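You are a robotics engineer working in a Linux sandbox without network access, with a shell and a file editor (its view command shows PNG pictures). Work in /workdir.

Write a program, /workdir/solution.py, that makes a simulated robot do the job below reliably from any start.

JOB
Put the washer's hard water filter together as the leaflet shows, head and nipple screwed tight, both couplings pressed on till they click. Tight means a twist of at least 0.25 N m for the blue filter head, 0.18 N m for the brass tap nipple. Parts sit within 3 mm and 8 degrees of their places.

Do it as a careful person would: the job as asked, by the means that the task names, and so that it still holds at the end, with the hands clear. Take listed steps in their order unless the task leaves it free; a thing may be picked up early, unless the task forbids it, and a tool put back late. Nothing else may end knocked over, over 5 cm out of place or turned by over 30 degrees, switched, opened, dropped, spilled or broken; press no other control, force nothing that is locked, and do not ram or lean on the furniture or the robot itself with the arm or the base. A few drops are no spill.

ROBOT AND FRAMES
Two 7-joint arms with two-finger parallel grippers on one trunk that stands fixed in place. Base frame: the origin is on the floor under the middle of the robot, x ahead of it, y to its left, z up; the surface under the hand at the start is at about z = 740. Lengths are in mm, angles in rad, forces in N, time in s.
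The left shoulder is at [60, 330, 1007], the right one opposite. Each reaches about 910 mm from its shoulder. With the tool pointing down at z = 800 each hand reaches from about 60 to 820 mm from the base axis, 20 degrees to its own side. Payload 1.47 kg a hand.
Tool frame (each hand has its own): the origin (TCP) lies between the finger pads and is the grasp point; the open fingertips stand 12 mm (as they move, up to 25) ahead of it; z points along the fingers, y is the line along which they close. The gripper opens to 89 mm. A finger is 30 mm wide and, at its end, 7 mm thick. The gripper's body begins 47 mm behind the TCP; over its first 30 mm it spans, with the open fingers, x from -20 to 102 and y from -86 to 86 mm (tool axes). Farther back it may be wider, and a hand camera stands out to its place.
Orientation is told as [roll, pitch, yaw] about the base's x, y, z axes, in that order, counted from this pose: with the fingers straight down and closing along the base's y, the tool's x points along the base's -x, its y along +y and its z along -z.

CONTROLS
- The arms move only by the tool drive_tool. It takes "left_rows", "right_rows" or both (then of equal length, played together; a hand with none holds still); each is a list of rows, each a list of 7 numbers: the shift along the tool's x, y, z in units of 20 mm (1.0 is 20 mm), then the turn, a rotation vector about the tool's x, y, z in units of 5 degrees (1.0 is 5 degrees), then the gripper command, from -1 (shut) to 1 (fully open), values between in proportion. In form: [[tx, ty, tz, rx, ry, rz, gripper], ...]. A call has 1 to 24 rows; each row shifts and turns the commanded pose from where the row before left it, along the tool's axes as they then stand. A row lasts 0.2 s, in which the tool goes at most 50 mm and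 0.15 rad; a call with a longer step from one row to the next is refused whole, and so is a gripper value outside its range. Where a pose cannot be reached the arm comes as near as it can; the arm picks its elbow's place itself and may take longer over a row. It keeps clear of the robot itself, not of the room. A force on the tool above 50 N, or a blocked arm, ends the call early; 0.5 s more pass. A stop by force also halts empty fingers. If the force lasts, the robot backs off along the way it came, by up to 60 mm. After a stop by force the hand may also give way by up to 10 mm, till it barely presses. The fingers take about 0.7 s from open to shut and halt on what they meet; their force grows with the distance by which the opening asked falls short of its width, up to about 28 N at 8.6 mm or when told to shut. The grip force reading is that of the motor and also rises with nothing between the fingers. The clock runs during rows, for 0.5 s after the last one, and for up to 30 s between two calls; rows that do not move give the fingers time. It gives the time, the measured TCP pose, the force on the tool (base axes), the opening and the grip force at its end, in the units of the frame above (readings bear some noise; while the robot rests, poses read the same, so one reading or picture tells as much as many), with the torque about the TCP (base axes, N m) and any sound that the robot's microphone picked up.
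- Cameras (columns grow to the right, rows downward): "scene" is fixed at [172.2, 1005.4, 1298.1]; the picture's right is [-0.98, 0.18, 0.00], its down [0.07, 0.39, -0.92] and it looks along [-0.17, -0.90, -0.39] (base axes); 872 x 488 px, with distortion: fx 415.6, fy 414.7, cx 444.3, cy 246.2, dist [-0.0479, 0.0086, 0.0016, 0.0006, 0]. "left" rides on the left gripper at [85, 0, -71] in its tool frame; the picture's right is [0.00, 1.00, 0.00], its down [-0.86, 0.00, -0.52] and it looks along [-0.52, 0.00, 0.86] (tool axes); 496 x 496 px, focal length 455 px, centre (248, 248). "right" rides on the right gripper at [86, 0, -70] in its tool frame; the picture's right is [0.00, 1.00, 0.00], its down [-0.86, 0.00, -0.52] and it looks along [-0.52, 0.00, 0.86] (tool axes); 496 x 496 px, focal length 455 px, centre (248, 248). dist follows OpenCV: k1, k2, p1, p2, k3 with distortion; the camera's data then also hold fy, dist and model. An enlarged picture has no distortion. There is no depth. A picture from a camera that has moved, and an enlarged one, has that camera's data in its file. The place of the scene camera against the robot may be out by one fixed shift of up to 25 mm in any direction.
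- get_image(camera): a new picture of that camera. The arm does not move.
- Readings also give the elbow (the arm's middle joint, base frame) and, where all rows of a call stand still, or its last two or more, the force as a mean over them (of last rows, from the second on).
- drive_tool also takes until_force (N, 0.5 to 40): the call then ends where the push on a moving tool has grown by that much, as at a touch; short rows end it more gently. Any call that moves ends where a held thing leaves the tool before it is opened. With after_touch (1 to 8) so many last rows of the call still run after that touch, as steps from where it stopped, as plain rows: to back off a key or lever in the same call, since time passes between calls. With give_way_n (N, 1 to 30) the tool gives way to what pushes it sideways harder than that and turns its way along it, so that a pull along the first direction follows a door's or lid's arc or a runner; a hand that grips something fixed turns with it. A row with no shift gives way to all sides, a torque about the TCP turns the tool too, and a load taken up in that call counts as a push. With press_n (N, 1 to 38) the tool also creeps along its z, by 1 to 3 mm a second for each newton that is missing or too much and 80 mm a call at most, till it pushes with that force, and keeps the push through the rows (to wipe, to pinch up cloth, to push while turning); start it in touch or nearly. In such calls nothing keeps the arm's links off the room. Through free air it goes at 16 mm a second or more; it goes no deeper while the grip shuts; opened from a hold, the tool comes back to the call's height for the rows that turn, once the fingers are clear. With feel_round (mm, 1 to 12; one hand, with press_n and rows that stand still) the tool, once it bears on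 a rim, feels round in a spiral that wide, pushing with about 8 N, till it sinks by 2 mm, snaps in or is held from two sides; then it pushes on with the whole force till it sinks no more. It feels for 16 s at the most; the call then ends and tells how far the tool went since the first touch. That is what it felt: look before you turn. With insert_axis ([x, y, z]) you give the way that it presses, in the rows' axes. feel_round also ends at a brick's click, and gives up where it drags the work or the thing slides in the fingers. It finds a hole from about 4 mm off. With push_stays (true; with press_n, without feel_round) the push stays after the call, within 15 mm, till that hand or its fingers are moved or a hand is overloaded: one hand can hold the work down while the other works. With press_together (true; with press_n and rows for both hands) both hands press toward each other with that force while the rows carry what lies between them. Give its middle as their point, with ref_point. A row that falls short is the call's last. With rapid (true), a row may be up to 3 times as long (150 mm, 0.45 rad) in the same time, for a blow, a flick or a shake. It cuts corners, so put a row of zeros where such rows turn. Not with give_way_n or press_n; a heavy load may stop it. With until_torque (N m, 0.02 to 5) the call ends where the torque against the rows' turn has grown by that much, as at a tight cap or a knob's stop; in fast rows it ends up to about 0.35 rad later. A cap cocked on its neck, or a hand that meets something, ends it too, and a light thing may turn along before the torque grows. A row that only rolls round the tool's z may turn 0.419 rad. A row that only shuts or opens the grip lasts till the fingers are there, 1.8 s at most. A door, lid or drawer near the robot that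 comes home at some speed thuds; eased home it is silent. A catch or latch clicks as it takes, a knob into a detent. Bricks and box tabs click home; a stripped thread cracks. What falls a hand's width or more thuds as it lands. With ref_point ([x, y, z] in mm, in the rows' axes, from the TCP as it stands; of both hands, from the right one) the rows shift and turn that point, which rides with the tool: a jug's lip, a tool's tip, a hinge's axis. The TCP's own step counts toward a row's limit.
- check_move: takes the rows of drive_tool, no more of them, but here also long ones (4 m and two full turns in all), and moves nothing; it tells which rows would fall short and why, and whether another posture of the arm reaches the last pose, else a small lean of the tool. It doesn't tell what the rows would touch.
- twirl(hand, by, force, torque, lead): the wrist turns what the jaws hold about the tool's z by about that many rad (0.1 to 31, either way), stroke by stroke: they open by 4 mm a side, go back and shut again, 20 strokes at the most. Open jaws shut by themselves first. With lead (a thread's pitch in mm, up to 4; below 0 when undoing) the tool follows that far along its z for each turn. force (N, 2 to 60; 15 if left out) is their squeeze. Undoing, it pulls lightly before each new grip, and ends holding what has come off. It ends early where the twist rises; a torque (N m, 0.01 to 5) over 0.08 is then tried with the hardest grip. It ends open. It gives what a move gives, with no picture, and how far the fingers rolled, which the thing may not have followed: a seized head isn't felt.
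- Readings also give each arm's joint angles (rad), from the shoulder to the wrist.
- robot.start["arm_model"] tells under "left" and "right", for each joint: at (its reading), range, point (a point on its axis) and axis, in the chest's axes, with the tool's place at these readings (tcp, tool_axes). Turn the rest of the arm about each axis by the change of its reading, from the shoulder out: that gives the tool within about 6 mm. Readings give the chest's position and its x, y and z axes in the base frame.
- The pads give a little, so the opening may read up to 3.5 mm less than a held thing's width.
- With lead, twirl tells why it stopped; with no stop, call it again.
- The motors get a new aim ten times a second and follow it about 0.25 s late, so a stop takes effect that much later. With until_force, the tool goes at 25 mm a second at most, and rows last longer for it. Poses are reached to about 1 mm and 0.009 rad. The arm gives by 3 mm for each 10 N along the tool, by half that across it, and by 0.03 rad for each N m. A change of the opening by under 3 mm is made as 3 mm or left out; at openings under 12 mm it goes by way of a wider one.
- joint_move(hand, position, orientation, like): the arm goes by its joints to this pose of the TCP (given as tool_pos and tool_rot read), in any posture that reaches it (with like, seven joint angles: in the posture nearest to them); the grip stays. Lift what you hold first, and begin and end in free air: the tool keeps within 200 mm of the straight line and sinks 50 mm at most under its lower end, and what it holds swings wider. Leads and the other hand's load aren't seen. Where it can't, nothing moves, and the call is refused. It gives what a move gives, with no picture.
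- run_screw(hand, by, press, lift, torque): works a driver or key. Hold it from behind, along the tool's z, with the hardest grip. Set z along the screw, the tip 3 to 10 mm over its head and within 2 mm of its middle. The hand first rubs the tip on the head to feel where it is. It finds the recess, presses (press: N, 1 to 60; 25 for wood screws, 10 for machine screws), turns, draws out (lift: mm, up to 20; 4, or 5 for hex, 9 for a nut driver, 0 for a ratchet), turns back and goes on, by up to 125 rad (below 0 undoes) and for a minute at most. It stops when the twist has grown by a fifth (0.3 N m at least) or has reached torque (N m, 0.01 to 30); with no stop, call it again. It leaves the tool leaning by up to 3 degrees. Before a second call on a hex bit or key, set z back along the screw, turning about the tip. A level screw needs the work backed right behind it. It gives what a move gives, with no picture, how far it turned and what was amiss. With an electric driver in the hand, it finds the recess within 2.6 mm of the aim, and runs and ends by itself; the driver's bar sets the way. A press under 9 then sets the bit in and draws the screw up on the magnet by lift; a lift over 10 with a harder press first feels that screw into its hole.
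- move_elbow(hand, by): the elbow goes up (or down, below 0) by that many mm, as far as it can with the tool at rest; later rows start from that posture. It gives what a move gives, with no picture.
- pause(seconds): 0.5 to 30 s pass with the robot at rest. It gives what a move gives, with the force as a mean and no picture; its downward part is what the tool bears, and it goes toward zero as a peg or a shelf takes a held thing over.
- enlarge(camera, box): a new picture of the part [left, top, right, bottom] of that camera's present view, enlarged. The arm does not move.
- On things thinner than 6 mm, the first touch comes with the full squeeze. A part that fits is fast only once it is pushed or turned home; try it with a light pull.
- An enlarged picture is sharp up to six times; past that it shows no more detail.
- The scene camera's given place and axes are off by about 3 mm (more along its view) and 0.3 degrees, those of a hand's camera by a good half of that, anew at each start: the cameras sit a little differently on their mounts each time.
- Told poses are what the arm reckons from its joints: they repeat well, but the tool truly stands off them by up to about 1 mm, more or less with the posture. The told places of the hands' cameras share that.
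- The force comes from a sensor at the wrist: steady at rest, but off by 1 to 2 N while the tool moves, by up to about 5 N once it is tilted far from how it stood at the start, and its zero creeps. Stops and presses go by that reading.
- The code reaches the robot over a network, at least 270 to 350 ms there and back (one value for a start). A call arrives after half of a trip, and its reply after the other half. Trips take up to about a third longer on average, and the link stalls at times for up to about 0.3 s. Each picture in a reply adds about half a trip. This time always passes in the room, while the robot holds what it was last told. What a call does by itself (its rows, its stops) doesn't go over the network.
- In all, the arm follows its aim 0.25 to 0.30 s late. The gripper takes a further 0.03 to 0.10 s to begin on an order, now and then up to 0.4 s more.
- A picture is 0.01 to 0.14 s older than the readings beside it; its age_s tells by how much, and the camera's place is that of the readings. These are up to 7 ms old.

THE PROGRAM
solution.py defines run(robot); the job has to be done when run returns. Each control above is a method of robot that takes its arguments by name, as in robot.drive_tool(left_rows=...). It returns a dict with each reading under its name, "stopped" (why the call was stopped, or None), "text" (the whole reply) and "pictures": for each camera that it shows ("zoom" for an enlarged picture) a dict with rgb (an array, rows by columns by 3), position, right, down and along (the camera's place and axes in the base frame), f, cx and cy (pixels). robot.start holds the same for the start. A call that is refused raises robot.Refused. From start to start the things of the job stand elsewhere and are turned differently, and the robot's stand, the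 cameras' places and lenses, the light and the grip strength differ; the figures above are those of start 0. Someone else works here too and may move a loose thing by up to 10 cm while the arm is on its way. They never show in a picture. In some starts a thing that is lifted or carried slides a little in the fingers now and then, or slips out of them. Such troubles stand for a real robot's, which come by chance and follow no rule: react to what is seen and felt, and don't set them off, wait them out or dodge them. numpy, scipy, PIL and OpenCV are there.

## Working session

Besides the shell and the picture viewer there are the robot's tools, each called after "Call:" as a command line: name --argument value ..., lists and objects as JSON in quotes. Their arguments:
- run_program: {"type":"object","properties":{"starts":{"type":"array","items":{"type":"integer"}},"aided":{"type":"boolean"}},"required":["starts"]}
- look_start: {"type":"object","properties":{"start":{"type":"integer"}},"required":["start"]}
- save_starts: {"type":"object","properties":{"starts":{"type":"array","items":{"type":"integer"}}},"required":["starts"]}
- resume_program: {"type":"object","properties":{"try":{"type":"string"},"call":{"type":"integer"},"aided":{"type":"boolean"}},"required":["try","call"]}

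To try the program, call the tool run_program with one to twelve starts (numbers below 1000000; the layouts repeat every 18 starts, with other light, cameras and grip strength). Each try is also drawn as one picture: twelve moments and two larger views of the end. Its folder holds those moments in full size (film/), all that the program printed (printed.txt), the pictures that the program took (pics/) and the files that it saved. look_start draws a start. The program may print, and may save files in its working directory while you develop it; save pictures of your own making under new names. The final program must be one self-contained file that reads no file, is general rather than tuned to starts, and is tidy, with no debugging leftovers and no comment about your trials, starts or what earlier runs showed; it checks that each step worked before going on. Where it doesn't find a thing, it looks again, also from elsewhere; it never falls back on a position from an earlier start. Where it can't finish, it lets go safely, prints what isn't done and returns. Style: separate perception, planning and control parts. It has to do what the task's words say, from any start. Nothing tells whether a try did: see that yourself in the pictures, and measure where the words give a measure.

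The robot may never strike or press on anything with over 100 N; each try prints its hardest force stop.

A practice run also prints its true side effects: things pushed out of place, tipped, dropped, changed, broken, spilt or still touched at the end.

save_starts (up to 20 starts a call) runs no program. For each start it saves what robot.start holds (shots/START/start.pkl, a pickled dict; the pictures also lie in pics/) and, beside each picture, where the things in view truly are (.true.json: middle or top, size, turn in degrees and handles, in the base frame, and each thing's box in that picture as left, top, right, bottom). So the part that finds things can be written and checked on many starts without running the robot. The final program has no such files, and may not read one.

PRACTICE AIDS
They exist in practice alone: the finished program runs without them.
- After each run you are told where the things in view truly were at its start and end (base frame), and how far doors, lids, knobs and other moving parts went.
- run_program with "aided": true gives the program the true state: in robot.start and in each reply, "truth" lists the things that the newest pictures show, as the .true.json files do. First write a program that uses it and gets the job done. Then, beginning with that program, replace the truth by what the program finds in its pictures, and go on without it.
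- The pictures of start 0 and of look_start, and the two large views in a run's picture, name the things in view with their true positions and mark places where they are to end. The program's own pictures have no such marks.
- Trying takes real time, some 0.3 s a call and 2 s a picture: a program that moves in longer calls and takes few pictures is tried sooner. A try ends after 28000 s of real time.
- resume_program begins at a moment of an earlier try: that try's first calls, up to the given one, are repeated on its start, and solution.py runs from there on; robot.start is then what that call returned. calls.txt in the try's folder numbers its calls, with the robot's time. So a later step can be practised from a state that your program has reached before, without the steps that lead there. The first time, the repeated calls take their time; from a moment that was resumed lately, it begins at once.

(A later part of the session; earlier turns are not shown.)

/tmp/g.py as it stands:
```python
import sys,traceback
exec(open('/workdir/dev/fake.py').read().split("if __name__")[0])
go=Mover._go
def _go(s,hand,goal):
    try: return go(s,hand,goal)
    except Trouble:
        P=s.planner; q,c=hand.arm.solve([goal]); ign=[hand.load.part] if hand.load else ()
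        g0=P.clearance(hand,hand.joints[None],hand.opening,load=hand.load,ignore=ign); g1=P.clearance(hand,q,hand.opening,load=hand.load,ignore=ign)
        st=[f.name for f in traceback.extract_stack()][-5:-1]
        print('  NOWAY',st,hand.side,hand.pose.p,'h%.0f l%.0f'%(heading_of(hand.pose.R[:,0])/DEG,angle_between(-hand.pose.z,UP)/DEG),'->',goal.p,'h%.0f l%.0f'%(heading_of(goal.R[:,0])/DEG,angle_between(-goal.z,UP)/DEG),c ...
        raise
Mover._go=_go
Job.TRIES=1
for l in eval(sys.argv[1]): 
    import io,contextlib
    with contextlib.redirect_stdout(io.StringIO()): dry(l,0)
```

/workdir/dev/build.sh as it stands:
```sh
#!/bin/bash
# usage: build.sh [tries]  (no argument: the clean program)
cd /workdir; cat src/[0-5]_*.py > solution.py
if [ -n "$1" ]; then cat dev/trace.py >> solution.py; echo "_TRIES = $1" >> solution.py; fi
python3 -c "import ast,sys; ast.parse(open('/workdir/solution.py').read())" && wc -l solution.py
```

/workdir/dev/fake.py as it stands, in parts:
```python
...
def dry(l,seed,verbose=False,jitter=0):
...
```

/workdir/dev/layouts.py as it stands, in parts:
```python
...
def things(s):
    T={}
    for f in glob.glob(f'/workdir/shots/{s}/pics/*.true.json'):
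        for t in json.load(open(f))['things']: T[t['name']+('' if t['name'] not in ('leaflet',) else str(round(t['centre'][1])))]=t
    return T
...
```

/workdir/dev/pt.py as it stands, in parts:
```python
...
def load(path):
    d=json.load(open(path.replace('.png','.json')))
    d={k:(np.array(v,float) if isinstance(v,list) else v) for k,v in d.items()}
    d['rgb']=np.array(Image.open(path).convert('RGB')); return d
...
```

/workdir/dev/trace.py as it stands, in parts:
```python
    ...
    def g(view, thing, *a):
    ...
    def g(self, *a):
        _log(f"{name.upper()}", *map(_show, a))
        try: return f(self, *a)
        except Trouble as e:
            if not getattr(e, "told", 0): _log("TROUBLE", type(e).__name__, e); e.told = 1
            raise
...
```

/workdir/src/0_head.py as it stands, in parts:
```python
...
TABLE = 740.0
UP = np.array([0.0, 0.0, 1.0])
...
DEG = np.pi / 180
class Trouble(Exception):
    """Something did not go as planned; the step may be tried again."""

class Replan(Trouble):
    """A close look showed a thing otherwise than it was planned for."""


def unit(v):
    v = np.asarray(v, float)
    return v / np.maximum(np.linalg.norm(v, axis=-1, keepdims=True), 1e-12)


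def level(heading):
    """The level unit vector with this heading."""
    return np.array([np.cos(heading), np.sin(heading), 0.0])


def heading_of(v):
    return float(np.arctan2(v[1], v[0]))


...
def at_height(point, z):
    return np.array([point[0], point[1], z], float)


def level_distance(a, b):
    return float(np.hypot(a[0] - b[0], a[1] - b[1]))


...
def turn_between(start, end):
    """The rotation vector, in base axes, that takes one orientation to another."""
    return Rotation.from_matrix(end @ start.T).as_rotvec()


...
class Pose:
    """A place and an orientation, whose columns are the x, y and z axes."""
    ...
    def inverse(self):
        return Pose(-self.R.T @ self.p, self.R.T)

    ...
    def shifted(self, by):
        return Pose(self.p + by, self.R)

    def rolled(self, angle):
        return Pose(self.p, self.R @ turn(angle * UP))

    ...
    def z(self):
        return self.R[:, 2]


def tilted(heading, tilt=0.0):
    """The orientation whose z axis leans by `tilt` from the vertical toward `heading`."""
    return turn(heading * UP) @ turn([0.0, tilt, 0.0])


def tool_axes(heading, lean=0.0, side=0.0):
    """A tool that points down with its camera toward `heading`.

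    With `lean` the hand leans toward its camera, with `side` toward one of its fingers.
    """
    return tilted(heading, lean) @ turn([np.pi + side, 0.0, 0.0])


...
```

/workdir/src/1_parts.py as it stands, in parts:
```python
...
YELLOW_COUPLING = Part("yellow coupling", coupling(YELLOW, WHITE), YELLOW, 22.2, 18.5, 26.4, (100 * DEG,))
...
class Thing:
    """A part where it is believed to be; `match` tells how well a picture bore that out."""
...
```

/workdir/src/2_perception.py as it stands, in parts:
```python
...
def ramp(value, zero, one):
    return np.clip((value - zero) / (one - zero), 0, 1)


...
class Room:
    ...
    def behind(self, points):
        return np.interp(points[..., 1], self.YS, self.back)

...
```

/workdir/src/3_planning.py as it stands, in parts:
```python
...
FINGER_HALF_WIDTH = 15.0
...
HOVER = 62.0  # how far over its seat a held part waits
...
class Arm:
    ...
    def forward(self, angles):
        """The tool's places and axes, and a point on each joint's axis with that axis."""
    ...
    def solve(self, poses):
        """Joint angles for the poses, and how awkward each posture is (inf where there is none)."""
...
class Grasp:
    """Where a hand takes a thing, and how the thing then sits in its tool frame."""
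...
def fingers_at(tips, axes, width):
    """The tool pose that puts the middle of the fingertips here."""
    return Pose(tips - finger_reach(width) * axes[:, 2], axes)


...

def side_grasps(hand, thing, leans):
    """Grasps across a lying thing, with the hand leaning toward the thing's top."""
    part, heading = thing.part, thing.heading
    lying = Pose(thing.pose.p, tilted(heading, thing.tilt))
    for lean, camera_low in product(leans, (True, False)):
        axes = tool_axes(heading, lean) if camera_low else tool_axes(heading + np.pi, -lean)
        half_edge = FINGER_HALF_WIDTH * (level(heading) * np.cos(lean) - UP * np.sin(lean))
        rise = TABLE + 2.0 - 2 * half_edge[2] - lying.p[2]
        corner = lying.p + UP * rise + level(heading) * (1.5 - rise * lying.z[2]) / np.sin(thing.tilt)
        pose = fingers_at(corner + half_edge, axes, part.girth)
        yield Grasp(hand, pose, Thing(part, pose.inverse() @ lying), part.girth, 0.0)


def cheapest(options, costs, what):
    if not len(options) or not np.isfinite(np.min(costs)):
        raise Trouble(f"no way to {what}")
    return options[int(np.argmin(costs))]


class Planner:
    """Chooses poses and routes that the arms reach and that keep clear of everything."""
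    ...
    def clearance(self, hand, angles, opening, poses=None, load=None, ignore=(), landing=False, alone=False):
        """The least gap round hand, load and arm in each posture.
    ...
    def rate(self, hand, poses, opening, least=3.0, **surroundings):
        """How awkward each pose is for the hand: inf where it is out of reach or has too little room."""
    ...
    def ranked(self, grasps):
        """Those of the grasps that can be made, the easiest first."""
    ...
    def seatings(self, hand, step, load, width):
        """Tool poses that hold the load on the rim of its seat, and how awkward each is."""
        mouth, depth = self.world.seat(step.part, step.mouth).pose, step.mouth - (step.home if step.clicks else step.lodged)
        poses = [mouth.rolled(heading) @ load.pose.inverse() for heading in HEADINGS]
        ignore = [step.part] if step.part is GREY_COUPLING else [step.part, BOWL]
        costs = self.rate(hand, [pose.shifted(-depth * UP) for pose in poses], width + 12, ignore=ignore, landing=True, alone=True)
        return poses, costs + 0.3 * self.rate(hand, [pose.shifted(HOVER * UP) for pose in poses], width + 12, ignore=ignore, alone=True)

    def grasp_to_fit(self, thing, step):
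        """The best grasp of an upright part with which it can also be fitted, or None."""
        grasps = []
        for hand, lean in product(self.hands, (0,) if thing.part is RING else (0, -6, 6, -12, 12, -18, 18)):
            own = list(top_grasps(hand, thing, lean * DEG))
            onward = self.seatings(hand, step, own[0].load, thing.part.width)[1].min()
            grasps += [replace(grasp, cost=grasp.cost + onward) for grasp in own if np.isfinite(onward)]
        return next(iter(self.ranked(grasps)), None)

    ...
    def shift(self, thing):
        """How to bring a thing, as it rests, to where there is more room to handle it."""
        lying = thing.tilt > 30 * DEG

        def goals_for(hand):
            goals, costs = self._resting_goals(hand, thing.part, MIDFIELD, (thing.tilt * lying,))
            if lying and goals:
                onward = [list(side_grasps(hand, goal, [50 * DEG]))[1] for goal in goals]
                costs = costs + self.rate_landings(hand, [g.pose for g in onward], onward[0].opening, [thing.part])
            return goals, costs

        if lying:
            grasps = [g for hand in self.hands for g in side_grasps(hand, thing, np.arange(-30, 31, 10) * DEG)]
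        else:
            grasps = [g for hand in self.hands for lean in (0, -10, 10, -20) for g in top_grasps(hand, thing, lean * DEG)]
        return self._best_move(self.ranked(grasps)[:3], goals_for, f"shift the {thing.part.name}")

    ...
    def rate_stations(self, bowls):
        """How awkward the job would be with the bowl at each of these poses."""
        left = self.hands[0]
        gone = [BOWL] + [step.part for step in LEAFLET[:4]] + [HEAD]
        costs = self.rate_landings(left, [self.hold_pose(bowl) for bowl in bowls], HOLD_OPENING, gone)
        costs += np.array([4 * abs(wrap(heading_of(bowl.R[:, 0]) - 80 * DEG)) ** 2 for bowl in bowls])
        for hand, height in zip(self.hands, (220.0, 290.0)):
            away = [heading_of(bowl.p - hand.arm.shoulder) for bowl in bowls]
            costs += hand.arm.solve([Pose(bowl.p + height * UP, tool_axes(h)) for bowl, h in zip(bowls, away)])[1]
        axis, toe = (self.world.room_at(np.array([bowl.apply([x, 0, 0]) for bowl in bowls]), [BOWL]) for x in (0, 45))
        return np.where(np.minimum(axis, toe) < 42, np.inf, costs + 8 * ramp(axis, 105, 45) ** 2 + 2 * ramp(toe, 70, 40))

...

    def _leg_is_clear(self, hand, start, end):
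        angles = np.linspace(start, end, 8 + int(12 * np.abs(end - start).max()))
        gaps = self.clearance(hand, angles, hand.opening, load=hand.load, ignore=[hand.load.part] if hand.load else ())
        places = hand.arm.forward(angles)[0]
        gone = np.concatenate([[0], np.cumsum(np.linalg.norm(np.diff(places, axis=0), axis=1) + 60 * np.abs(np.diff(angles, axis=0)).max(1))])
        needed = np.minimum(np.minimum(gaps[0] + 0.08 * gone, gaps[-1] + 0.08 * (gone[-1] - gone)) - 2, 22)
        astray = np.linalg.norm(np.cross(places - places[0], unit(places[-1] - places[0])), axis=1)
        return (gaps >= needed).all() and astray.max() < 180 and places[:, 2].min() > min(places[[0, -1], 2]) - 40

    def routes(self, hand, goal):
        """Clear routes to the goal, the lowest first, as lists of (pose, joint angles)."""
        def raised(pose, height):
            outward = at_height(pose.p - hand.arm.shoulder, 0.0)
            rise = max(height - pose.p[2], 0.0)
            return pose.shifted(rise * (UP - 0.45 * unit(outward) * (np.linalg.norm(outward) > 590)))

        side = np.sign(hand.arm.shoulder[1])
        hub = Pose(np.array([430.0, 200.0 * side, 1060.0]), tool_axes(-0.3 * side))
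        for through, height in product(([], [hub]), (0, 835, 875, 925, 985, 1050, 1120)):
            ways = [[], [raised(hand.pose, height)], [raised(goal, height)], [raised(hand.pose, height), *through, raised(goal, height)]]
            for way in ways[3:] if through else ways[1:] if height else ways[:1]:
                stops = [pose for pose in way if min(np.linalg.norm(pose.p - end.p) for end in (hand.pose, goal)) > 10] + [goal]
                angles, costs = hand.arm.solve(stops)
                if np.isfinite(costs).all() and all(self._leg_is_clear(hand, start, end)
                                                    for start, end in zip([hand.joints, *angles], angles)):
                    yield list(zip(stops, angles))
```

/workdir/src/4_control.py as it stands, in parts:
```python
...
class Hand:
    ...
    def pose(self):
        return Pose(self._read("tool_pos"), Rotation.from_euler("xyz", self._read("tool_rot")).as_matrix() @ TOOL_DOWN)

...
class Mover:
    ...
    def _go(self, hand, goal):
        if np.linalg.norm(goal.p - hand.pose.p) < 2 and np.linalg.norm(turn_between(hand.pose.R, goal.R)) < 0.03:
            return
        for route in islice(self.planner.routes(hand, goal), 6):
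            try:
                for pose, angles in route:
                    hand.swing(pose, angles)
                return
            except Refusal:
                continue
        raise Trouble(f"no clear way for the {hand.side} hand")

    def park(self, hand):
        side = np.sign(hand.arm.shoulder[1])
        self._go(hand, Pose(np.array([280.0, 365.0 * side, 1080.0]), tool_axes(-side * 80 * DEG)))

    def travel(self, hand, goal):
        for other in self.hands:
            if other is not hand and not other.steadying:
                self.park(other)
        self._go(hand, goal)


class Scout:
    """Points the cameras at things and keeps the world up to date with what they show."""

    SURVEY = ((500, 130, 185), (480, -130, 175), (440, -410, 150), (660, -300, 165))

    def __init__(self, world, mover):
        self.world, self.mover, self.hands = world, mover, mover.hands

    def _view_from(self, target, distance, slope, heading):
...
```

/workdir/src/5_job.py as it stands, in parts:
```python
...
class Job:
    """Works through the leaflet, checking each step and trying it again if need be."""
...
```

```bash
cd /workdir && python3 - <<'EOF'
p='src/3_planning.py'; s=open(p).read()
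i=s.index("    def _leg_is_clear(self")
s=s[:i]+'''    def _leg_is_clear(self, hand, start, end):
        """Whether the straight way between two postures has room, and more of it far from its ends."""
        angles = np.linspace(start, end, 8 + int(12 * np.abs(end - start).max()))
        places, frames = hand.arm.forward(angles)[:2]
        astray = np.linalg.norm(np.cross(places - places[0], unit(places[-1] - places[0])), axis=1).max()
        if astray > 180 or places[:, 2].min() < min(places[[0, -1], 2]) - 40:
            return False
        gaps = self.clearance(hand, angles, hand.opening, load=hand.load, ignore=[hand.load.part] if hand.load else ())
        sweep = level_distance(places[0], places[-1]) + 100 * np.linalg.norm(turn_between(frames[0], frames[-1]))
        growth = np.linspace(0, 0.1 * sweep, len(gaps))
        return (gaps >= np.minimum(np.minimum(gaps[0] + growth, gaps[-1] + growth[::-1]) - 3, 22)).all()

    def routes(self, hand, goal):
        """Clear routes to the goal, the shortest first, as lists of (pose, joint angles)."""
        def above(pose):
            outward = at_height(pose.p - hand.arm.shoulder, 0.0)
            way = UP - 0.45 * unit(outward) * (np.linalg.norm(outward) > 590)
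            return [pose.shifted(way * (z - pose.p[2])) for z in (835, 875, 925, 985, 1050, 1120) if z > pose.p[2] + 10]

        side = np.sign(hand.arm.shoulder[1])
        hubs = [Pose(np.array([x, y * side, 1060.0]), tool_axes(heading))
                for x, y in ((300, 365), (430, 200), (450, 0))
                for heading in (heading_of(hand.pose.R[:, 0]), heading_of(goal.R[:, 0]), -0.3 * side)]
        poses, stages = [hand.pose, goal], []
        for stage in (above(hand.pose), hubs, above(goal)):
            stages.append([()] + [(len(poses) + i,) for i in range(len(stage))])
            poses += stage
        angles, costs = hand.arm.solve(poses)
        angles[0], costs[0] = hand.joints, 0.0
        ways = [(0, *sum(stops, ()), 1) for stops in product(*stages)]
        ways = [way for way in ways if np.isfinite(costs[list(way)]).all()]
        is_clear = lru_cache(None)(lambda start, end: self._leg_is_clear(hand, angles[start], angles[end]))
        for way in sorted(ways, key=lambda way: (0.4 + np.linalg.norm(np.diff(angles[list(way)], axis=0), axis=1)).sum()):
            if all(is_clear(*leg) for leg in zip(way, way[1:])):
                yield [(poses[i], angles[i]) for i in way[1:]]
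'''
s=s.replace("costs += hand.arm.solve([Pose(bowl.p + height * UP, tool_axes(h)) for bowl, h in zip(bowls, away)])[1]",
"costs += hand.arm.solve([Pose(bowl.p + height * UP, tool_axes(h)) for bowl, h in zip(bowls, away)])[1]\n            costs += [3 * ramp(level_distance(bowl.p, hand.arm.shoulder), 540, 660) for bowl in bowls]")
open(p,'w').write(s)
EOF
python3 dev/fake.py "range(18)" 2>&1 | cut -c1-300
```

```text
0 OK  12s jm67 st[500.  40.]75 bowl:r0/0 stee:l0/0 whit:r0/4 gree:l6/6 oran:r0/2 seal:l0/0 head:r0/0 scre:r0/1 tap:r35/3 tap:r0/2 yell:r30/1 yell:r0/3 grey:l55/6 grey:l12/12 
1 OK  13s jm66 st[440. -40.]75 bowl:l0/0 stee:r0/0 whit:r0/1 gree:r6/5 oran:r0/0 seal:l0/0 head:l0/1 scre:l0/0 tap:l0/0 tap:l30/1 tap:l0/1 yell:r30/2 yell:r0/2 grey:r55/4 grey:r12/11 
2 OK  12s jm65 st[440. 120.]75 bowl:r0/0 stee:r0/1 whit:r0/1 gree:r0/1 oran:l0/0 seal:l0/0 head:r0/0 scre:l0/0 tap:l45/3 tap:l0/0 yell:r35/1 yell:r0/2 grey:r50/3 grey:l12/13 
3 OK  12s jm67 st[ 460. -180.]55 bowl:l0/0 stee:r0/3 whit:r0/0 gree:r0/0 oran:l0/2 seal:l0/0 head:l0/1 scre:r6/6 tap:r30/2 tap:r0/0 yell:r30/8 yell:r0/0 grey:r60/7 grey:r12/11 
4 FAIL 17s jm68 st[540.  60.]75 bowl:r0/0 stee:r0/0 whit:r0/2 gree:r0/0 oran:r0/2 seal:r0/0 head:r0/3 scre:r0/0 tap:r10/3 tap:r30/1 tap:r0/0 yell:l0/1 yell:l30/1 yell:l0/0 grey:r50/3 grey:r12/16 grey:r12/16 
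   Trying again: no clear way for the right hand. | Trying again: no clear way for the right hand. | Giving up: too many tries. | Not fitted: grey coupling. | 
5 FAIL 16s jm69 st[520.  20.]75 bowl:r0/1 stee:l0/0 whit:l0/2 gree:l0/1 oran:l0/0 seal:r10/8 head:r0/1 scre:r0/4 tap:r30/1 tap:r0/0 yell:r10/0 yell:r30/1 yell:r0/0 grey:r55/10 grey:r12/12 grey:r12/12 
   Trying again: no clear way for the right hand. | Trying again: no clear way for the right hand. | Giving up: too many tries. | Not fitted: grey coupling. | 
6 OK  14s jm73 st[480.  40.]75 bowl:r0/0 stee:l0/1 whit:r0/0 gree:l0/1 oran:l0/0 seal:l0/3 head:r0/0 scre:l0/1 tap:r30/1 tap:r0/1 yell:r0/0 yell:r30/1 yell:r0/0 grey:l30/4 grey:l12/12 
7 OK  9s jm72 st[440. -60.]75 bowl:r0/0 stee:l0/0 whit:l0/0 gree:r0/2 oran:r0/0 seal:l0/4 head:l0/0 scre:l0/4 tap:r20/4 tap:r30/1 tap:r0/0 yell:r30/1 yell:r0/1 grey:r50/10 grey:r12/11 
8 OK  8s jm71 st[ 500. -120.]75 bowl:l0/0 stee:l0/0 whit:r0/0 gree:r0/2 oran:r0/0 seal:l0/0 head:r0/0 scre:r0/2 tap:r10/4 tap:r30/1 tap:r0/0 yell:r10/1 yell:r30/1 yell:r0/0 grey:l30/4 grey:l12/11 
9 OK  7s jm71 st[380. 180.]75 bowl:r0/1 stee:r0/2 whit:l0/1 gree:r0/3 oran:l0/0 seal:l0/0 head:r0/0 scre:r0/1 tap:r25/1 tap:l0/1 yell:l30/3 yell:l0/0 grey:r50/3 grey:l12/13 
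10 FAIL 7s jm63 st[ 440. -140.]75 bowl:l0/0 stee:r0/0 whit:l0/1 gree:l0/2 oran:l0/0 seal:l0/0 head:r0/0 scre:r0/0 tap:r0/4 tap:r30/1 tap:r0/0 yell:r30/2 yell:r0/0 
   Trying again: no way to shift the grey coupling. | Trying again: no way to shift the grey coupling. | Giving up: too many tries. | Not fitted: grey coupling. | 
11 OK  9s jm71 st[440.  40.]75 bowl:l0/0 stee:l0/0 whit:r0/1 gree:l0/1 oran:l0/0 seal:l0/0 head:r0/2 scre:r12/7 tap:r35/1 tap:r0/3 yell:r30/1 yell:l0/0 grey:r35/1 grey:r12/11 
12 OK  8s jm69 st[440. 140.]75 bowl:r0/0 stee:l0/0 whit:r0/0 gree:l0/1 oran:r0/1 seal:l0/0 head:r0/3 scre:r6/5 tap:r30/1 tap:r0/1 yell:r30/2 yell:r0/1 grey:r50/3 grey:l12/12 
13 FAIL 5s jm51 st[420. 100.]75 bowl:r0/0 stee:l0/0 whit:r0/1 gree:r0/4 oran:l0/0 seal:l0/0 head:l0/1 scre:r0/1 tap:r35/1 tap:r0/1 
   Trying again: no way to shift the yellow coupling. | Trying again: no way to shift the yellow coupling. | Giving up: too many tries. | Not fitted: yellow coupling, grey coupling. | 
14 FAIL 11s jm71 st[440.  80.]75 bowl:l0/0 stee:l0/2 whit:l0/2 gree:l0/1 oran:l0/0 seal:l0/0 head:r0/1 scre:r0/1 tap:l30/1 tap:l0/0 yell:r40/6 yell:r0/2 grey:l55/4 grey:r12/11 grey:r12/11 
   Trying again: no clear way for the right hand. | Trying again: no clear way for the right hand. | Giving up: too many tries. | Not fitted: grey coupling. | 
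15 FAIL 11s jm65 st[460.  80.]75 bowl:r0/0 stee:l0/1 whit:l0/1 gree:l0/0 oran:r0/1 seal:l0/0 head:l0/1 scre:r6/7 tap:r30/1 tap:r0/2 yell:r30/4 yell:r0/2 grey:r60/6 grey:r12/12 grey:r12/12 
   Trying again: no clear way for the right hand. | Trying again: no clear way for the right hand. | Giving up: too many tries. | Not fitted: grey coupling. | 
16 FAIL 13s jm54 st[340. 180.]75 bowl:r0/1 stee:l0/1 whit:r0/1 gree:l0/3 oran:l0/1 seal:r0/0 head:l0/2 scre:l6/5 tap:r55/5 tap:l0/0 yell:r30/1 yell:r30/1 
   Trying again: no clear way for the left hand. | Trying again: no clear way for the left hand. | Giving up: too many tries. | Not fitted: yellow coupling, grey coupling. | 
17 OK  7s jm69 st[460. -40.]75 bowl:l0/0 stee:l0/0 whit:r0/0 gree:r0/0 oran:r0/1 seal:l0/0 head:r12/7 scre:r0/1 tap:l25/2 tap:l0/1 yell:r30/9 yell:r0/2 grey:r10/1 grey:r50/3 grey:r12/11 
```

```bash
cd /workdir && python3 /tmp/g.py "[4,14,16]" 2>&1 | uniq | cut -c1-300; cat > /tmp/h.py <<'EOF'
import sys,traceback
exec(open('/workdir/dev/fake.py').read().split("if __name__")[0])
sh=Planner.shift
def shift(s,t):
    try: return sh(s,t)
    except Trouble:
        r=s.world.room
        print(t.part.name,t.middle,t.heading/DEG,'wall',r.wall,'back',r.behind(t.middle),[level_distance(t.middle,h.arm.shoulder) for h in s.hands],[(p.name,x.middle) for p,x in s.world.things.items() if level_distance(x.middle,t.middle)<130],file=sys.stderr)
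        gr=[g for hand in s.hands for g in side_grasps(hand,t,np.arange(-30,31,10)*DEG)]
        print(len(s.ranked(gr)),[np.round(s.hands[1].arm.solve([g.pose])[1][0],1) for g in gr[14:]],file=sys.stderr)
        raise
Planner.shift=shift
Job.TRIES=1
for l in eval(sys.argv[1]): 
    import io,contextlib
    with contextlib.redirect_stdout(io.StringIO()): dry(l,0)
EOF
python3 /tmp/h.py "[10,13]" 2>&1 | uniq | cut -c1-400
```

```text
  NOWAY ['fit', 'seat', '_line_up', 'travel'] right [ 608. -225.  813.] h-0 l12 -> [554. 119. 875.] h90 l12 [3.] [28.] [12.] [0.2, 0.6, 0.0, 1.6, 0.0, 1.1, 0.2] [0.8, 1.0, 0.0, 0.7, -0.1, 1.5, -0.8]
  NOWAY ['fit', 'seat', '_line_up', 'travel'] right [ 605. -240.  813.] h-0 l12 -> [554. 119. 875.] h90 l12 [3.] [28.] [12.] [0.2, 0.6, 0.0, 1.6, 0.0, 1.1, 0.1] [0.8, 1.0, 0.0, 0.7, -0.1, 1.5, -0.8]
  NOWAY ['fit', 'seat', '_line_up', 'travel'] right [ 458. -118.  813.] h60 l12 -> [456. 139. 875.] h75 l12 [1.] [28.] [15.] [0.5, 0.3, 0.0, 2.1, -0.1, 0.9, -0.4] [0.9, 0.8, 0.0, 1.2, -0.1, 1.4, -0.4]
  NOWAY ['fit', 'seat', '_line_up', 'travel'] right [ 463. -116.  813.] h60 l12 -> [456. 139. 875.] h75 l12 [1.] [28.] [15.] [0.5, 0.3, 0.0, 2.1, -0.1, 0.9, -0.4] [0.9, 0.8, 0.0, 1.2, -0.1, 1.4, -0.4]
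  NOWAY ['take', 'take', 'travel', 'park'] left [366. 277. 828.] h75 l37 -> [ 280.  365. 1080.] h-80 l0 [0.] [46.] [18.] [-0.2, -0.1, 0.0, 2.6, 0.7, 1.0, 0.6] [-0.2, -0.9, 0.0, 2.4, 0.0, 1.6, -1.6]
  NOWAY ['take', 'take', 'travel', 'park'] left [375. 309. 872.] h75 l37 -> [ 280.  365. 1080.] h-80 l0 [0.] [64.] [18.] [-0.3, -0.1, 0.0, 2.5, 0.6, 1.2, 0.7] [-0.2, -0.9, 0.0, 2.4, 0.0, 1.6, -1.6]
grey coupling [ 575. -436.  752.] 156.62607256359655 wall -492.5 back 2000.0 [923.0281685842529, 525.795587657409] [('grey coupling', array([ 575., -436.,  752.]))]
0 [np.float64(inf), np.float64(1.0), np.float64(inf), np.float64(0.0), np.float64(inf), np.float64(0.0), np.float64(inf), np.float64(0.5), np.float64(5.5), np.float64(4.0), np.float64(inf), np.float64(inf), np.float64(inf), np.float64(inf)]
grey coupling [ 575. -436.  752.] 156.62607256359655 wall -492.5 back 2000.0 [923.0281685842529, 525.795587657409] [('grey coupling', array([ 575., -436.,  752.]))]
0 [np.float64(inf), np.float64(1.0), np.float64(inf), np.float64(0.0), np.float64(inf), np.float64(0.0), np.float64(inf), np.float64(0.5), np.float64(5.5), np.float64(4.0), np.float64(inf), np.float64(inf), np.float64(inf), np.float64(inf)]
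yellow coupling [ 685. -410.  752.] 15.704996927552235 wall -480.0 back 740.0 [968.7093211588293, 630.2750314743557] [('yellow coupling', array([ 685., -410.,  752.])), ('grey coupling', array([ 580., -359.,  752.]))]
0 [np.float64(inf), np.float64(inf), np.float64(4.9), np.float64(4.9), np.float64(1.9), np.float64(2.1), np.float64(0.0), np.float64(0.9), np.float64(0.1), np.float64(1.3), np.float64(2.8), np.float64(4.1), np.float64(inf), np.float64(inf)]
yellow coupling [ 685. -410.  752.] 15.704996927552235 wall -480.0 back 740.0 [968.7093211588293, 630.2750314743557] [('yellow coupling', array([ 685., -410.,  752.])), ('grey coupling', array([ 580., -359.,  752.]))]
0 [np.float64(inf), np.float64(inf), np.float64(4.9), np.float64(4.9), np.float64(1.9), np.float64(2.1), np.float64(0.0), np.float64(0.9), np.float64(0.1), np.float64(1.3), np.float64(2.8), np.float64(4.1), np.float64(inf), np.float64(inf)]
```

```bash
cd /workdir && python3 - <<'EOF'
p='src/3_planning.py'; s=open(p).read()
old=s[s.index("def side_grasps("):s.index("def cheapest(")]
new='''def side_grasps(hand, thing, leans, side=0.0):
    """Grasps across a lying thing, with the hand leaning toward its top and by `side` round its axis."""
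    part, heading = thing.part, thing.heading
    lying = Pose(thing.pose.p, tilted(heading, thing.tilt))
    for lean, camera_low in product(leans, (True, False)):
        axes = tool_axes(heading, lean) if camera_low else tool_axes(heading + np.pi, -lean)
        half_edge = FINGER_HALF_WIDTH * (level(heading) * np.cos(lean) - UP * np.sin(lean))
        rise = TABLE + 2.0 + 22 * abs(side) - 2 * half_edge[2] - lying.p[2]
        corner = lying.p + UP * rise + level(heading) * (1.5 - rise * lying.z[2]) / np.sin(thing.tilt)
        load = fingers_at(corner + half_edge, axes, part.girth).inverse() @ lying
        yield Grasp(hand, lying.rolled(side) @ load.inverse(), Thing(part, load), part.girth, 0.4 * abs(side) / DEG)


'''
s=s.replace(old,new)
s=s.replace("grasps = [g for hand in self.hands for g in side_grasps(hand, thing, np.arange(-30, 31, 10) * DEG)]",
"grasps = [g for hand, side in product(self.hands, (0, -10, 10, -18, 18))\n                      for g in side_grasps(hand, thing, np.arange(-30, 31, 10) * DEG, side * DEG)]")
old=s[s.index("        def above(pose):"):s.index("        side = np.sign(hand.arm.shoulder[1])\n        hubs")]
new='''        def above(pose):
            outward = at_height(pose.p - hand.arm.shoulder, 0.0)
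            ways = [UP, UP - 0.45 * unit(outward)][:1 + (np.linalg.norm(outward) > 590)]
            return [pose.shifted(way * (z - pose.p[2])) for z in (835, 875, 925, 985, 1050) if z > pose.p[2] + 10 for way in ways]

'''
s=s.replace(old,new)
s=s.replace("if all(is_clear(*leg) for leg in zip(way, way[1:])):","if is_clear(*way[-2:]) and all(is_clear(*leg) for leg in zip(way, way[1:])):")
open(p,'w').write(s)
p='src/4_control.py'; s=open(p).read()
old=s[s.index("    def travel(self, hand, goal):"):s.index("class Scout:")]
new='''    def travel(self, hand, goal):
        """Take a hand to the goal, with the other one out of the way unless it is needed."""
        other = next(h for h in self.hands if h is not hand)
        if not other.steadying:
            try:
                self.park(other)
            except NoWay:
                self.park(hand)
                self.park(other)
        self._go(hand, goal)


'''
s=s.replace(old,new)
s=s.replace('raise Trouble(f"no clear way for the {hand.side} hand")','raise NoWay(f"no clear way for the {hand.side} hand")')
open(p,'w').write(s)
p='src/0_head.py'; s=open(p).read()
s=s.replace('''class Replan(Trouble):''','''class NoWay(Trouble):
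    """The planner finds no way to do it."""


class Replan(Trouble):''')
open(p,'w').write(s)
p='src/3_planning.py'; s=open(p).read()
s=s.replace('raise Trouble(f"no way to {what}")','raise NoWay(f"no way to {what}")')
open(p,'w').write(s)
EOF
(python3 dev/fake.py "range(9)" 2>&1 | cut -c1-300 > /tmp/o1 &  python3 dev/fake.py "range(9,18)" 2>&1 | cut -c1-300 > /tmp/o2; wait; cat /tmp/o1 /tmp/o2)
```

```text
0 OK  14s jm67 st[500.  40.]75 bowl:r0/0 stee:l0/0 whit:r0/4 gree:l6/6 oran:r0/2 seal:l0/0 head:r0/0 scre:r0/1 tap:r35/3 tap:r0/2 yell:r30/1 yell:r0/3 grey:l55/6 grey:l12/12 
1 OK  14s jm66 st[440. -40.]75 bowl:l0/0 stee:r0/0 whit:r0/1 gree:r6/5 oran:r0/0 seal:l0/0 head:l0/1 scre:l0/0 tap:l0/0 tap:l30/1 tap:l0/1 yell:r30/2 yell:r0/2 grey:r55/4 grey:r12/11 
2 OK  9s jm65 st[440. 120.]75 bowl:r0/0 stee:r0/1 whit:r0/1 gree:r0/1 oran:l0/0 seal:l0/0 head:r0/0 scre:l0/0 tap:l45/3 tap:l0/0 yell:r35/1 yell:r0/2 grey:r50/3 grey:l12/13 
3 OK  8s jm67 st[ 460. -180.]55 bowl:l0/0 stee:r0/3 whit:r0/0 gree:r0/0 oran:l0/2 seal:l0/0 head:l0/1 scre:r6/6 tap:r30/2 tap:r0/0 yell:r30/8 yell:r0/0 grey:r60/7 grey:r12/11 
4 FAIL 11s jm68 st[540.  60.]75 bowl:r0/0 stee:r0/0 whit:r0/2 gree:r0/0 oran:r0/2 seal:r0/0 head:r0/3 scre:r0/0 tap:r10/3 tap:r30/1 tap:r0/0 yell:l0/1 yell:l30/1 yell:l0/0 grey:r50/3 grey:r12/16 grey:r12/16 
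   Trying again: no clear way for the right hand. | Trying again: no clear way for the right hand. | Giving up: too many tries. | Not fitted: grey coupling. | 
5 OK  15s jm70 st[520.  20.]75 bowl:r0/1 stee:l0/0 whit:l0/2 gree:l0/1 oran:l0/0 seal:r10/8 head:r0/1 scre:r0/4 tap:r30/1 tap:r0/0 yell:r10/0 yell:r30/1 yell:r0/0 grey:r55/10 grey:r12/12 
6 OK  15s jm73 st[480.  40.]75 bowl:r0/0 stee:l0/1 whit:r0/0 gree:l0/1 oran:l0/0 seal:l0/3 head:r0/0 scre:l0/1 tap:r30/1 tap:r0/1 yell:r0/0 yell:r30/1 yell:r0/0 grey:l30/4 grey:l12/12 
7 OK  9s jm72 st[440. -60.]75 bowl:r0/0 stee:l0/0 whit:l0/0 gree:r0/2 oran:r0/0 seal:l0/4 head:l0/0 scre:l0/4 tap:r20/4 tap:r30/1 tap:r0/0 yell:r30/1 yell:r0/1 grey:r50/10 grey:r12/11 
8 OK  14s jm70 st[ 500. -120.]75 bowl:l0/0 stee:l0/0 whit:r0/0 gree:r0/2 oran:r0/0 seal:l0/0 head:r0/0 scre:r0/2 tap:r10/4 tap:r30/1 tap:r0/0 yell:r10/1 yell:r30/1 yell:r0/0 grey:l30/4 grey:l12/11 
9 OK  9s jm71 st[380. 180.]75 bowl:r0/1 stee:r0/2 whit:l0/1 gree:r0/3 oran:l0/0 seal:l0/0 head:r0/0 scre:r0/1 tap:r25/1 tap:l0/1 yell:l30/3 yell:l0/0 grey:r50/3 grey:l12/13 
10 OK  10s jm74 st[ 440. -140.]75 bowl:l0/0 stee:r0/0 whit:l0/1 gree:l0/2 oran:l0/0 seal:l0/0 head:r0/0 scre:r0/0 tap:r0/4 tap:r30/1 tap:r0/0 yell:r30/2 yell:r0/0 grey:r21/11 grey:r30/1 grey:r12/11 
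11 OK  10s jm71 st[440.  40.]75 bowl:l0/0 stee:l0/0 whit:r0/1 gree:l0/1 oran:l0/0 seal:l0/0 head:r0/2 scre:r12/7 tap:r35/1 tap:r0/3 yell:r30/1 yell:l0/0 grey:r35/1 grey:r12/11 
12 OK  14s jm69 st[440. 140.]75 bowl:r0/0 stee:l0/0 whit:r0/0 gree:l0/1 oran:r0/1 seal:l0/0 head:r0/3 scre:r6/5 tap:r30/1 tap:r0/1 yell:r30/2 yell:r0/1 grey:r50/3 grey:l12/12 
13 OK  10s jm67 st[420. 100.]75 bowl:r0/0 stee:l0/0 whit:r0/1 gree:r0/4 oran:l0/0 seal:l0/0 head:l0/1 scre:r0/1 tap:r35/1 tap:r0/1 yell:r18/9 yell:r50/1 yell:r0/1 grey:r60/7 grey:r12/12 
14 OK  10s jm72 st[440.  80.]75 bowl:l0/0 stee:l0/2 whit:l0/2 gree:l0/1 oran:l0/0 seal:l0/0 head:r0/1 scre:r0/1 tap:l30/1 tap:l0/0 yell:r40/6 yell:r0/2 grey:l55/4 grey:r12/11 
15 FAIL 11s jm65 st[460.  80.]75 bowl:r0/0 stee:l0/1 whit:l0/1 gree:l0/0 oran:r0/1 seal:l0/0 head:l0/1 scre:r6/7 tap:r30/1 tap:r0/2 yell:r30/4 yell:r0/2 grey:r60/6 grey:r12/12 grey:r12/12 
   Trying again: no clear way for the right hand. | Trying again: no clear way for the right hand. | Giving up: too many tries. | Not fitted: grey coupling. | 
16 OK  11s jm66 st[340. 180.]75 bowl:r0/1 stee:l0/1 whit:r0/1 gree:l0/3 oran:l0/1 seal:r0/0 head:l0/2 scre:l6/5 tap:r55/5 tap:l0/0 yell:r30/1 yell:r0/3 grey:r50/3 grey:r12/14 
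      unreachable row right [360. 254. 856.] |    unreachable row right [360. 254. 856.] | The filter is put together. | 
17 OK  13s jm69 st[460. -40.]75 bowl:l0/0 stee:l0/0 whit:r0/0 gree:r0/0 oran:r0/1 seal:l0/0 head:r12/7 scre:r0/1 tap:l25/2 tap:l0/1 yell:r30/9 yell:r0/2 grey:r10/1 grey:r50/3 grey:r12/11 
```

```bash
cd /workdir && python3 - <<'EOF'
p='src/3_planning.py'; s=open(p).read()
old=s[s.index("        return poses, costs + 0.3 * self.rate(hand, [pose.shifted(HOVER"):s.index("    def grasp_to_fit")]
new='''        costs += 0.3 * self.rate(hand, [pose.shifted(HOVER * UP) for pose in poses], width + 12, ignore=ignore, alone=True)
        over_all = max(HOVER, 210 - step.mouth) if YELLOW_COUPLING in self.world.fitted else HOVER
        return poses, costs + 0.5 * hand.arm.solve([pose.shifted(over_all * UP) for pose in poses])[1]

'''
s=s.replace(old,new)
open(p,'w').write(s)
EOF
python3 dev/fake.py "[4,15,16]" 2>&1 | cut -c1-300; dev/build.sh 3
```

```text
4 OK  9s jm68 st[540.  60.]75 bowl:r0/0 stee:r0/0 whit:r0/2 gree:r0/0 oran:r0/2 seal:r0/0 head:r0/3 scre:r0/0 tap:r10/3 tap:r30/1 tap:r0/0 yell:l0/1 yell:l30/1 yell:l0/0 grey:r50/3 grey:l18/17 
15 OK  12s jm65 st[460.  80.]75 bowl:r0/0 stee:l0/1 whit:l0/1 gree:l0/0 oran:r0/1 seal:l0/0 head:l0/1 scre:r6/7 tap:r30/1 tap:r0/2 yell:r30/4 yell:r0/2 grey:r60/6 grey:l18/14 
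16 OK  9s jm67 st[340. 180.]75 bowl:r0/1 stee:l0/1 whit:r0/1 gree:l0/3 oran:l0/1 seal:r0/0 head:l0/2 scre:l6/5 tap:r55/5 tap:l0/0 yell:r30/1 yell:r0/3 grey:r50/3 grey:l18/14 
1984 solution.py
```

Call:
run_program --starts '[1,3,8]' --aided true

```text
start 1: the program ran to its end; ended at 111 s after 50 calls; force stops 0; side effects: none; picture: runs/017_start1/film.png
truly, at the start (base frame, mm): clear filter bowl middle [410.0, -29.0, 791.0], turned 119.0 degrees; steel strainer middle [657.0, -140.0, 746.0], turned -144.0 degrees; white pleated cartridge middle [466.0, 210.0, 758.0], turned -83.0 degrees; green divider middle [405.0, -309.0, 746.0], turned -61.0 degrees; orange descaler cartridge middle [448.0, 105.0, 753.0], turned 14.0 degrees; black sealing ring middle [554.0, 54.0, 755.0], turned -90.0 degrees; red screen washer middle [561.0, -92.0, 747.0], turned -81.0 degrees; blue filter head middle [521.0, -156.0, 755.0], turned -173.0 degrees; brass tap nipple middle [390.0, -167.0, 754.0], turned -122.0 degrees; yellow hose coupling middle [489.0, -326.0, 752.0], turned -106.0 degrees; grey hose coupling middle [615.0, -241.0, 752.0], turned -144.0 degrees; wooden ring rest middle [554.0, 54.0, 746.0], turned -90.0 degrees
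truly, at the end (base frame, mm): clear filter bowl middle [445.0, -21.0, 791.0], turned 74.0 degrees; steel strainer middle [657.0, -140.0, 746.0], turned -144.0 degrees; white pleated cartridge middle [466.0, 210.0, 758.0], turned -83.0 degrees; green divider middle [405.0, -309.0, 746.0], turned -61.0 degrees; orange descaler cartridge middle [448.0, 105.0, 753.0], turned 14.0 degrees; black sealing ring middle [554.0, 54.0, 755.0], turned -90.0 degrees; red screen washer middle [561.0, -92.0, 747.0], turned -81.0 degrees; blue filter head middle [521.0, -156.0, 755.0], turned -173.0 degrees; brass tap nipple middle [390.0, -167.0, 754.0], turned -122.0 degrees; yellow hose coupling middle [489.0, -326.0, 752.0], turned -106.0 degrees; grey hose coupling middle [615.0, -241.0, 752.0], turned -144.0 degrees
Trying again: no way to shift the steel strainer.
Trying again: no way to shift the steel strainer.
Trying again: no way to shift the steel strainer.
Giving up: too many tries.
Not fitted: steel strainer, white cartridge, green divider, orange cartridge, sealing ring, filter head, screen washer, tap nipple, yellow coupling, grey coupling.

start 3: the program ran to its end; ended at 606 s after 353 calls; force stops 0; side effects: none; picture: runs/017_start3/film.png
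truly, at the start (base frame, mm): clear filter bowl middle [427.0, -190.0, 791.0], turned 178.0 degrees; steel strainer middle [597.0, -159.0, 746.0], turned -6.0 degrees; white pleated cartridge middle [421.0, 139.0, 758.0], turned 92.0 degrees; green divider middle [458.0, 62.0, 746.0], turned -132.0 degrees; orange descaler cartridge middle [541.0, 236.0, 753.0], turned -10.0 degrees; black sealing ring middle [571.0, 31.0, 755.0], turned -74.0 degrees; red screen washer middle [475.0, -271.0, 747.0], turned -19.0 degrees; blue filter head middle [404.0, -81.0, 755.0], turned -97.0 degrees; brass tap nipple middle [616.0, -211.0, 754.0], turned 177.0 degrees; yellow hose coupling middle [438.0, -383.0, 752.0], turned 170.0 degrees; grey hose coupling middle [586.0, -359.0, 752.0], turned -152.0 degrees; wooden ring rest middle [571.0, 31.0, 746.0], turned -74.0 degrees; leaflet middle [825.0, -19.0, 873.0], turned -70.0 degrees
truly, at the end (base frame, mm): clear filter bowl middle [364.0, 41.0, 791.0], turned 75.0 degrees; steel strainer middle [359.0, 22.0, 758.0], turned 7.0 degrees; white pleated cartridge middle [359.0, 22.0, 782.0], turned 86.0 degrees; green divider middle [359.0, 22.0, 806.0], turned -138.0 degrees; orange descaler cartridge middle [359.0, 22.0, 825.0], turned -19.0 degrees; black sealing ring middle [359.0, 22.0, 828.0], turned -74.0 degrees; red screen washer middle [475.0, -271.0, 747.0], turned -19.0 degrees; blue filter head middle [359.0, 22.0, 846.0], turned -109.0 degrees; brass tap nipple middle [616.0, -211.0, 754.0], turned 177.0 degrees; yellow hose coupling middle [438.0, -383.0, 752.0], turned 170.0 degrees; grey hose coupling middle [586.0, -359.0, 752.0], turned -152.0 degrees
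Trying again: the steel strainer sits 75 mm too high.
Trying again: the green divider sits 5 mm too high.
Trying again: the flange does not show clearly.
Trying again: the filter head does not go into its seat.
Trying again: the sealing ring does not show clearly.
Trying again: the sealing ring does not show clearly.
Giving up: too many tries.
Not fitted: filter head, screen washer, tap nipple, yellow coupling, grey coupling.

start 8: the program ran to its end; ended at 258 s after 120 calls; force stops 0; side effects: none; picture: runs/017_start8/film.png
truly, at the start (base frame, mm): clear filter bowl middle [521.0, -108.0, 791.0], turned -37.0 degrees; steel strainer middle [558.0, 8.0, 746.0], turned 129.0 degrees; white pleated cartridge middle [495.0, 92.0, 758.0], turned 153.0 degrees; green divider middle [734.0, -261.0, 746.0], turned -144.0 degrees; orange descaler cartridge middle [668.0, -148.0, 753.0], turned 153.0 degrees; black sealing ring middle [622.0, 102.0, 755.0], turned -98.0 degrees; red screen washer middle [744.0, -356.0, 747.0], turned -15.0 degrees; blue filter head middle [631.0, -274.0, 755.0], turned 87.0 degrees; brass tap nipple middle [756.0, -174.0, 754.0], turned -119.0 degrees; yellow hose coupling middle [738.0, -93.0, 752.0], turned 1.0 degrees; grey hose coupling middle [505.0, -295.0, 752.0], turned -115.0 degrees; wooden ring rest middle [622.0, 102.0, 746.0], turned -98.0 degrees
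truly, at the end (base frame, mm): clear filter bowl middle [504.0, -102.0, 791.0], turned 76.0 degrees; steel strainer middle [499.0, -121.0, 758.0], turned 116.0 degrees; white pleated cartridge middle [500.0, -121.0, 782.0], turned 168.0 degrees; green divider middle [734.0, -261.0, 746.0], turned -144.0 degrees; orange descaler cartridge middle [668.0, -148.0, 753.0], turned 153.0 degrees; black sealing ring middle [622.0, 102.0, 755.0], turned -98.0 degrees; blue filter head middle [631.0, -274.0, 755.0], turned 87.0 degrees; brass tap nipple middle [756.0, -174.0, 754.0], turned -119.0 degrees; yellow hose coupling middle [738.0, -93.0, 752.0], turned 1.0 degrees; grey hose coupling middle [505.0, -295.0, 752.0], turned -115.0 degrees
Trying again: the steel strainer sits 59 mm too high.
Trying again: the fingers missed the white cartridge.
Trying again: the white cartridge is not where it was.
Trying again: the white cartridge sits 7 mm too high.
Giving up: too many tries.
Not fitted: white cartridge, green divider, orange cartridge, sealing ring, filter head, screen washer, tap nipple, yellow coupling, grey coupling.
```

```bash
cd /workdir; ls runs/017_start1; cut -c1-210 runs/017_start1/log.txt | grep -v "joint" | head -70
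```

```text
calls.txt
film
film.png
fits.pkl
log.txt
pics
printed.txt
solution.py
   0    0.0 SURVEY
   4    4.0   identify p2 orange cartridge m0.89 at [453.3 107.2 753. ] tilt 0.0 h-0 moved [-0.   0.2 -0. ] err [ 5.3  2.2 -0. ] true tilt 0
   5    4.0   identify p3 filter bowl m0.81 at [424.8 -44.5 791. ] tilt 0.0 h119 moved [-0.4  0.2 -0. ] err [5.1 2.  0. ] true tilt 0 yaw 119.0
   6    4.0   identify p4 steel strainer m0.88 at [480.8 217.7 746. ] tilt 180.0 h0 moved [  9.8   5.2 -12. ] err [-176.2  357.7    0. ] true tilt 0
   7    4.0   identify p5 screen washer m0.82 at [567.8 -89.3 747. ] tilt 0.0 h-0 moved [-0.1  0.2 -0. ] err [ 6.8  2.7 -0. ] true tilt 0
   8    4.0   identify p6 sealing ring m0.81 at [559.7  56.9 755.5] tilt 0.0 h-0 moved [ 0.9 -0.2 -0. ] err [5.7 2.9 0.5] true tilt 0
   9    4.0   identify p7 filter head m0.64 at [ 527.2 -153.5  755.5] tilt 0.0 h-0 moved [ 0.1  0.4 -0. ] err [6.2 2.5 0.5] true tilt 0
  10    4.0   identify p8 white cartridge m0.61 at [769.2 111.  758.5] tilt 88.3 h90 moved [ 0.6  0.1 -0. ] err [303.2 -99.    0.5] true tilt 0
  11    4.0   identify p9 white cartridge m0.54 at [442.1 -79.6 758.5] tilt 89.5 h45 moved [-12.2  -8.4   6.5] err [ -23.9 -289.6    0.5] true tilt 0
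  12    4.0   identify p10 tap nipple m0.31 at [ 397.7 -162.6  755.9] tilt 70.0 h-116 moved [1.6 0.  0. ] err [7.7 4.4 1.9] true tilt 92
  16   30.8   identify p12 green divider m0.83 at [ 403.8 -304.9  746. ] tilt 0.0 h-0 moved [ 0.2 -0.4 -0. ] err [-1.2  4.1 -0. ] true tilt 0
  17   30.8   identify p13 yellow coupling m0.79 at [ 487.7 -321.   752. ] tilt 101.9 h-105 moved [0.4 0.4 0. ] err [-1.3  5.  -0. ] true tilt 102
  18   30.8   identify p14 tap nipple m0.74 at [ 388.2 -162.9  754. ] tilt 94.5 h-121 moved [-0.1  0.3 -0. ] err [-1.8  4.1  0. ] true tilt 92
  19   30.8   identify p15 grey coupling m0.67 at [ 611.8 -235.4  752. ] tilt 100.8 h-88 moved [-0.1  0.4  0. ] err [-3.2  5.6 -0. ] true tilt 100
  20   30.8   identify p16 white cartridge m0.53 at [ 736.9 -270.6  758.5] tilt 93.3 h74 moved [-5.4  3.1  0. ] err [ 270.9 -480.6    0.5] true tilt 0
  25   50.7   identify p19 steel strainer m0.83 at [ 656.2 -134.8  746. ] tilt 0.0 h-0 moved [-0.  0. -0.] err [-0.8  5.2 -0. ] true tilt 0
  26   50.7   identify p20 white cartridge m0.60 at [ 743.1 -272.   758.5] tilt 91.8 h84 moved [ 0.4  0.1 -0. ] err [ 277.1 -482.     0.5] true tilt 0
  26   50.7 FIT steel strainer
  26   50.7 STATION_BOWL
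  26   50.7 TAKE left filter bowl cost 0.0
  27   60.5     L rows1 g79 [280.0, 364.8, 1080.6] h-80 l0 F [0.4, 0.3, 0.2] T [-0.05, 0.05, 0.0] o 78.9 
  30   68.0   recheck p21 filter bowl m0.74 at [421.3 -48.9 791. ] tilt 0.0 h119 moved [-3.5 -4.4 -0. ] err [ 1.6 -2.4  0. ] true tilt 0 yaw 119.0
  31   69.7     L rows1 g79 [420.7, -49.0, 895.0] h31 l0 F [0.2, 0.2, 0.1] T [-0.03, 0.02, 0.0] o 78.9 
  32   73.5     L rows10 g79 f5 [421.0, -48.9, 835.6] h31 l0 F [-0.3, 0.3, 0.4] T [-0.05, -0.04, 0.0] o 78.9 
  33   75.0     L rows1 g44 [421.2, -49.1, 836.0] h31 l0 F [-0.2, 0.3, 0.7] T [-0.03, -0.02, 0.01] o 54.8 
  34   76.4     L rows3 g44 [421.2, -48.8, 863.7] h31 l0 F [-0.1, 0.4, -1.6] T [-0.08, -0.03, -0.01] o 54.8 
  34   76.4 SET_DOWN left filter bowl@[440. -40. 791.] t0 h75
  36   81.6     L rows13 g44 f3.5 [440.1, -40.3, 836.0] h-13 l0 F [0.2, 0.3, -0.4] T [-0.07, -0.08, -0.01] o 54.8 stopped in row 11 (left hand): the force on the tool changed by as much as was asked; the comman
  37   82.8     L rows1 g73 [440.1, -40.3, 836.0] h-13 l0 F [0.1, 0.4, 0.0] T [-0.06, 0.0, 0.01] o 73.1 
  38   85.1     L rows7 g73 [440.0, -39.9, 911.5] h-13 l0 F [0.3, 0.5, 0.4] T [-0.08, 0.04, -0.01] o 73.1 
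  41   91.3   recheck p22 filter bowl m0.73 at [440.4 -39.9 791. ] tilt 0.0 h75 moved [ 0.4  0.1 -0. ] err [1.  0.4 0. ] true tilt 0 yaw 74.0
  42   91.3   fit_landmark p23 flange m0.66 at [440.4 -39.8 824.5] tilt 0.0 h75 moved [-0.  0. -0.] err [0.9 0.4 0. ] true tilt 0 yaw 74.0
  44   94.6   fit_landmark p24 flange m0.67 at [440.7 -40.3 824.5] tilt 0.0 h75 moved [ 0.3 -0.5 -0. ] err [ 1.2 -0.1  0. ] true tilt 0 yaw 74.0
  46   99.6   fit_landmark p25 flange m0.73 at [438.1 -40.5 824.5] tilt 0.0 h75 moved [-2.6 -0.2 -0. ] err [-1.4 -0.3  0. ] true tilt 0 yaw 74.0
  48  101.4   fit_landmark p26 flange m0.62 at [437.9 -39.7 824.5] tilt 0.0 h75 moved [-0.2  0.8 -0. ] err [-1.6  0.5  0. ] true tilt 0 yaw 74.0
  48  101.4 CALIBRATED 0.33 [-1.2  0.4 -0.3] [ 0.3 -0.3  0.2]
  48  101.4 TROUBLE NoWay no way to shift the steel strainer
  48  101.4 MAKE_SAFE
  49  105.2     R rows7 g89 f15 [439.7, -40.2, 1007.7] h-105 l0 F [-0.3, 0.0, 0.2] T [0.0, -0.05, -0.01] o 88.7 
  49  105.2 FIT steel strainer
  49  105.2 STATION_BOWL
  49  105.2 TROUBLE NoWay no way to shift the steel strainer
  49  105.2 MAKE_SAFE
  49  105.2 FIT steel strainer
  49  105.2 STATION_BOWL
  49  105.2 TROUBLE NoWay no way to shift the steel strainer
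  49  105.2 MAKE_SAFE
  50  110.9 END [] cpu 40
```

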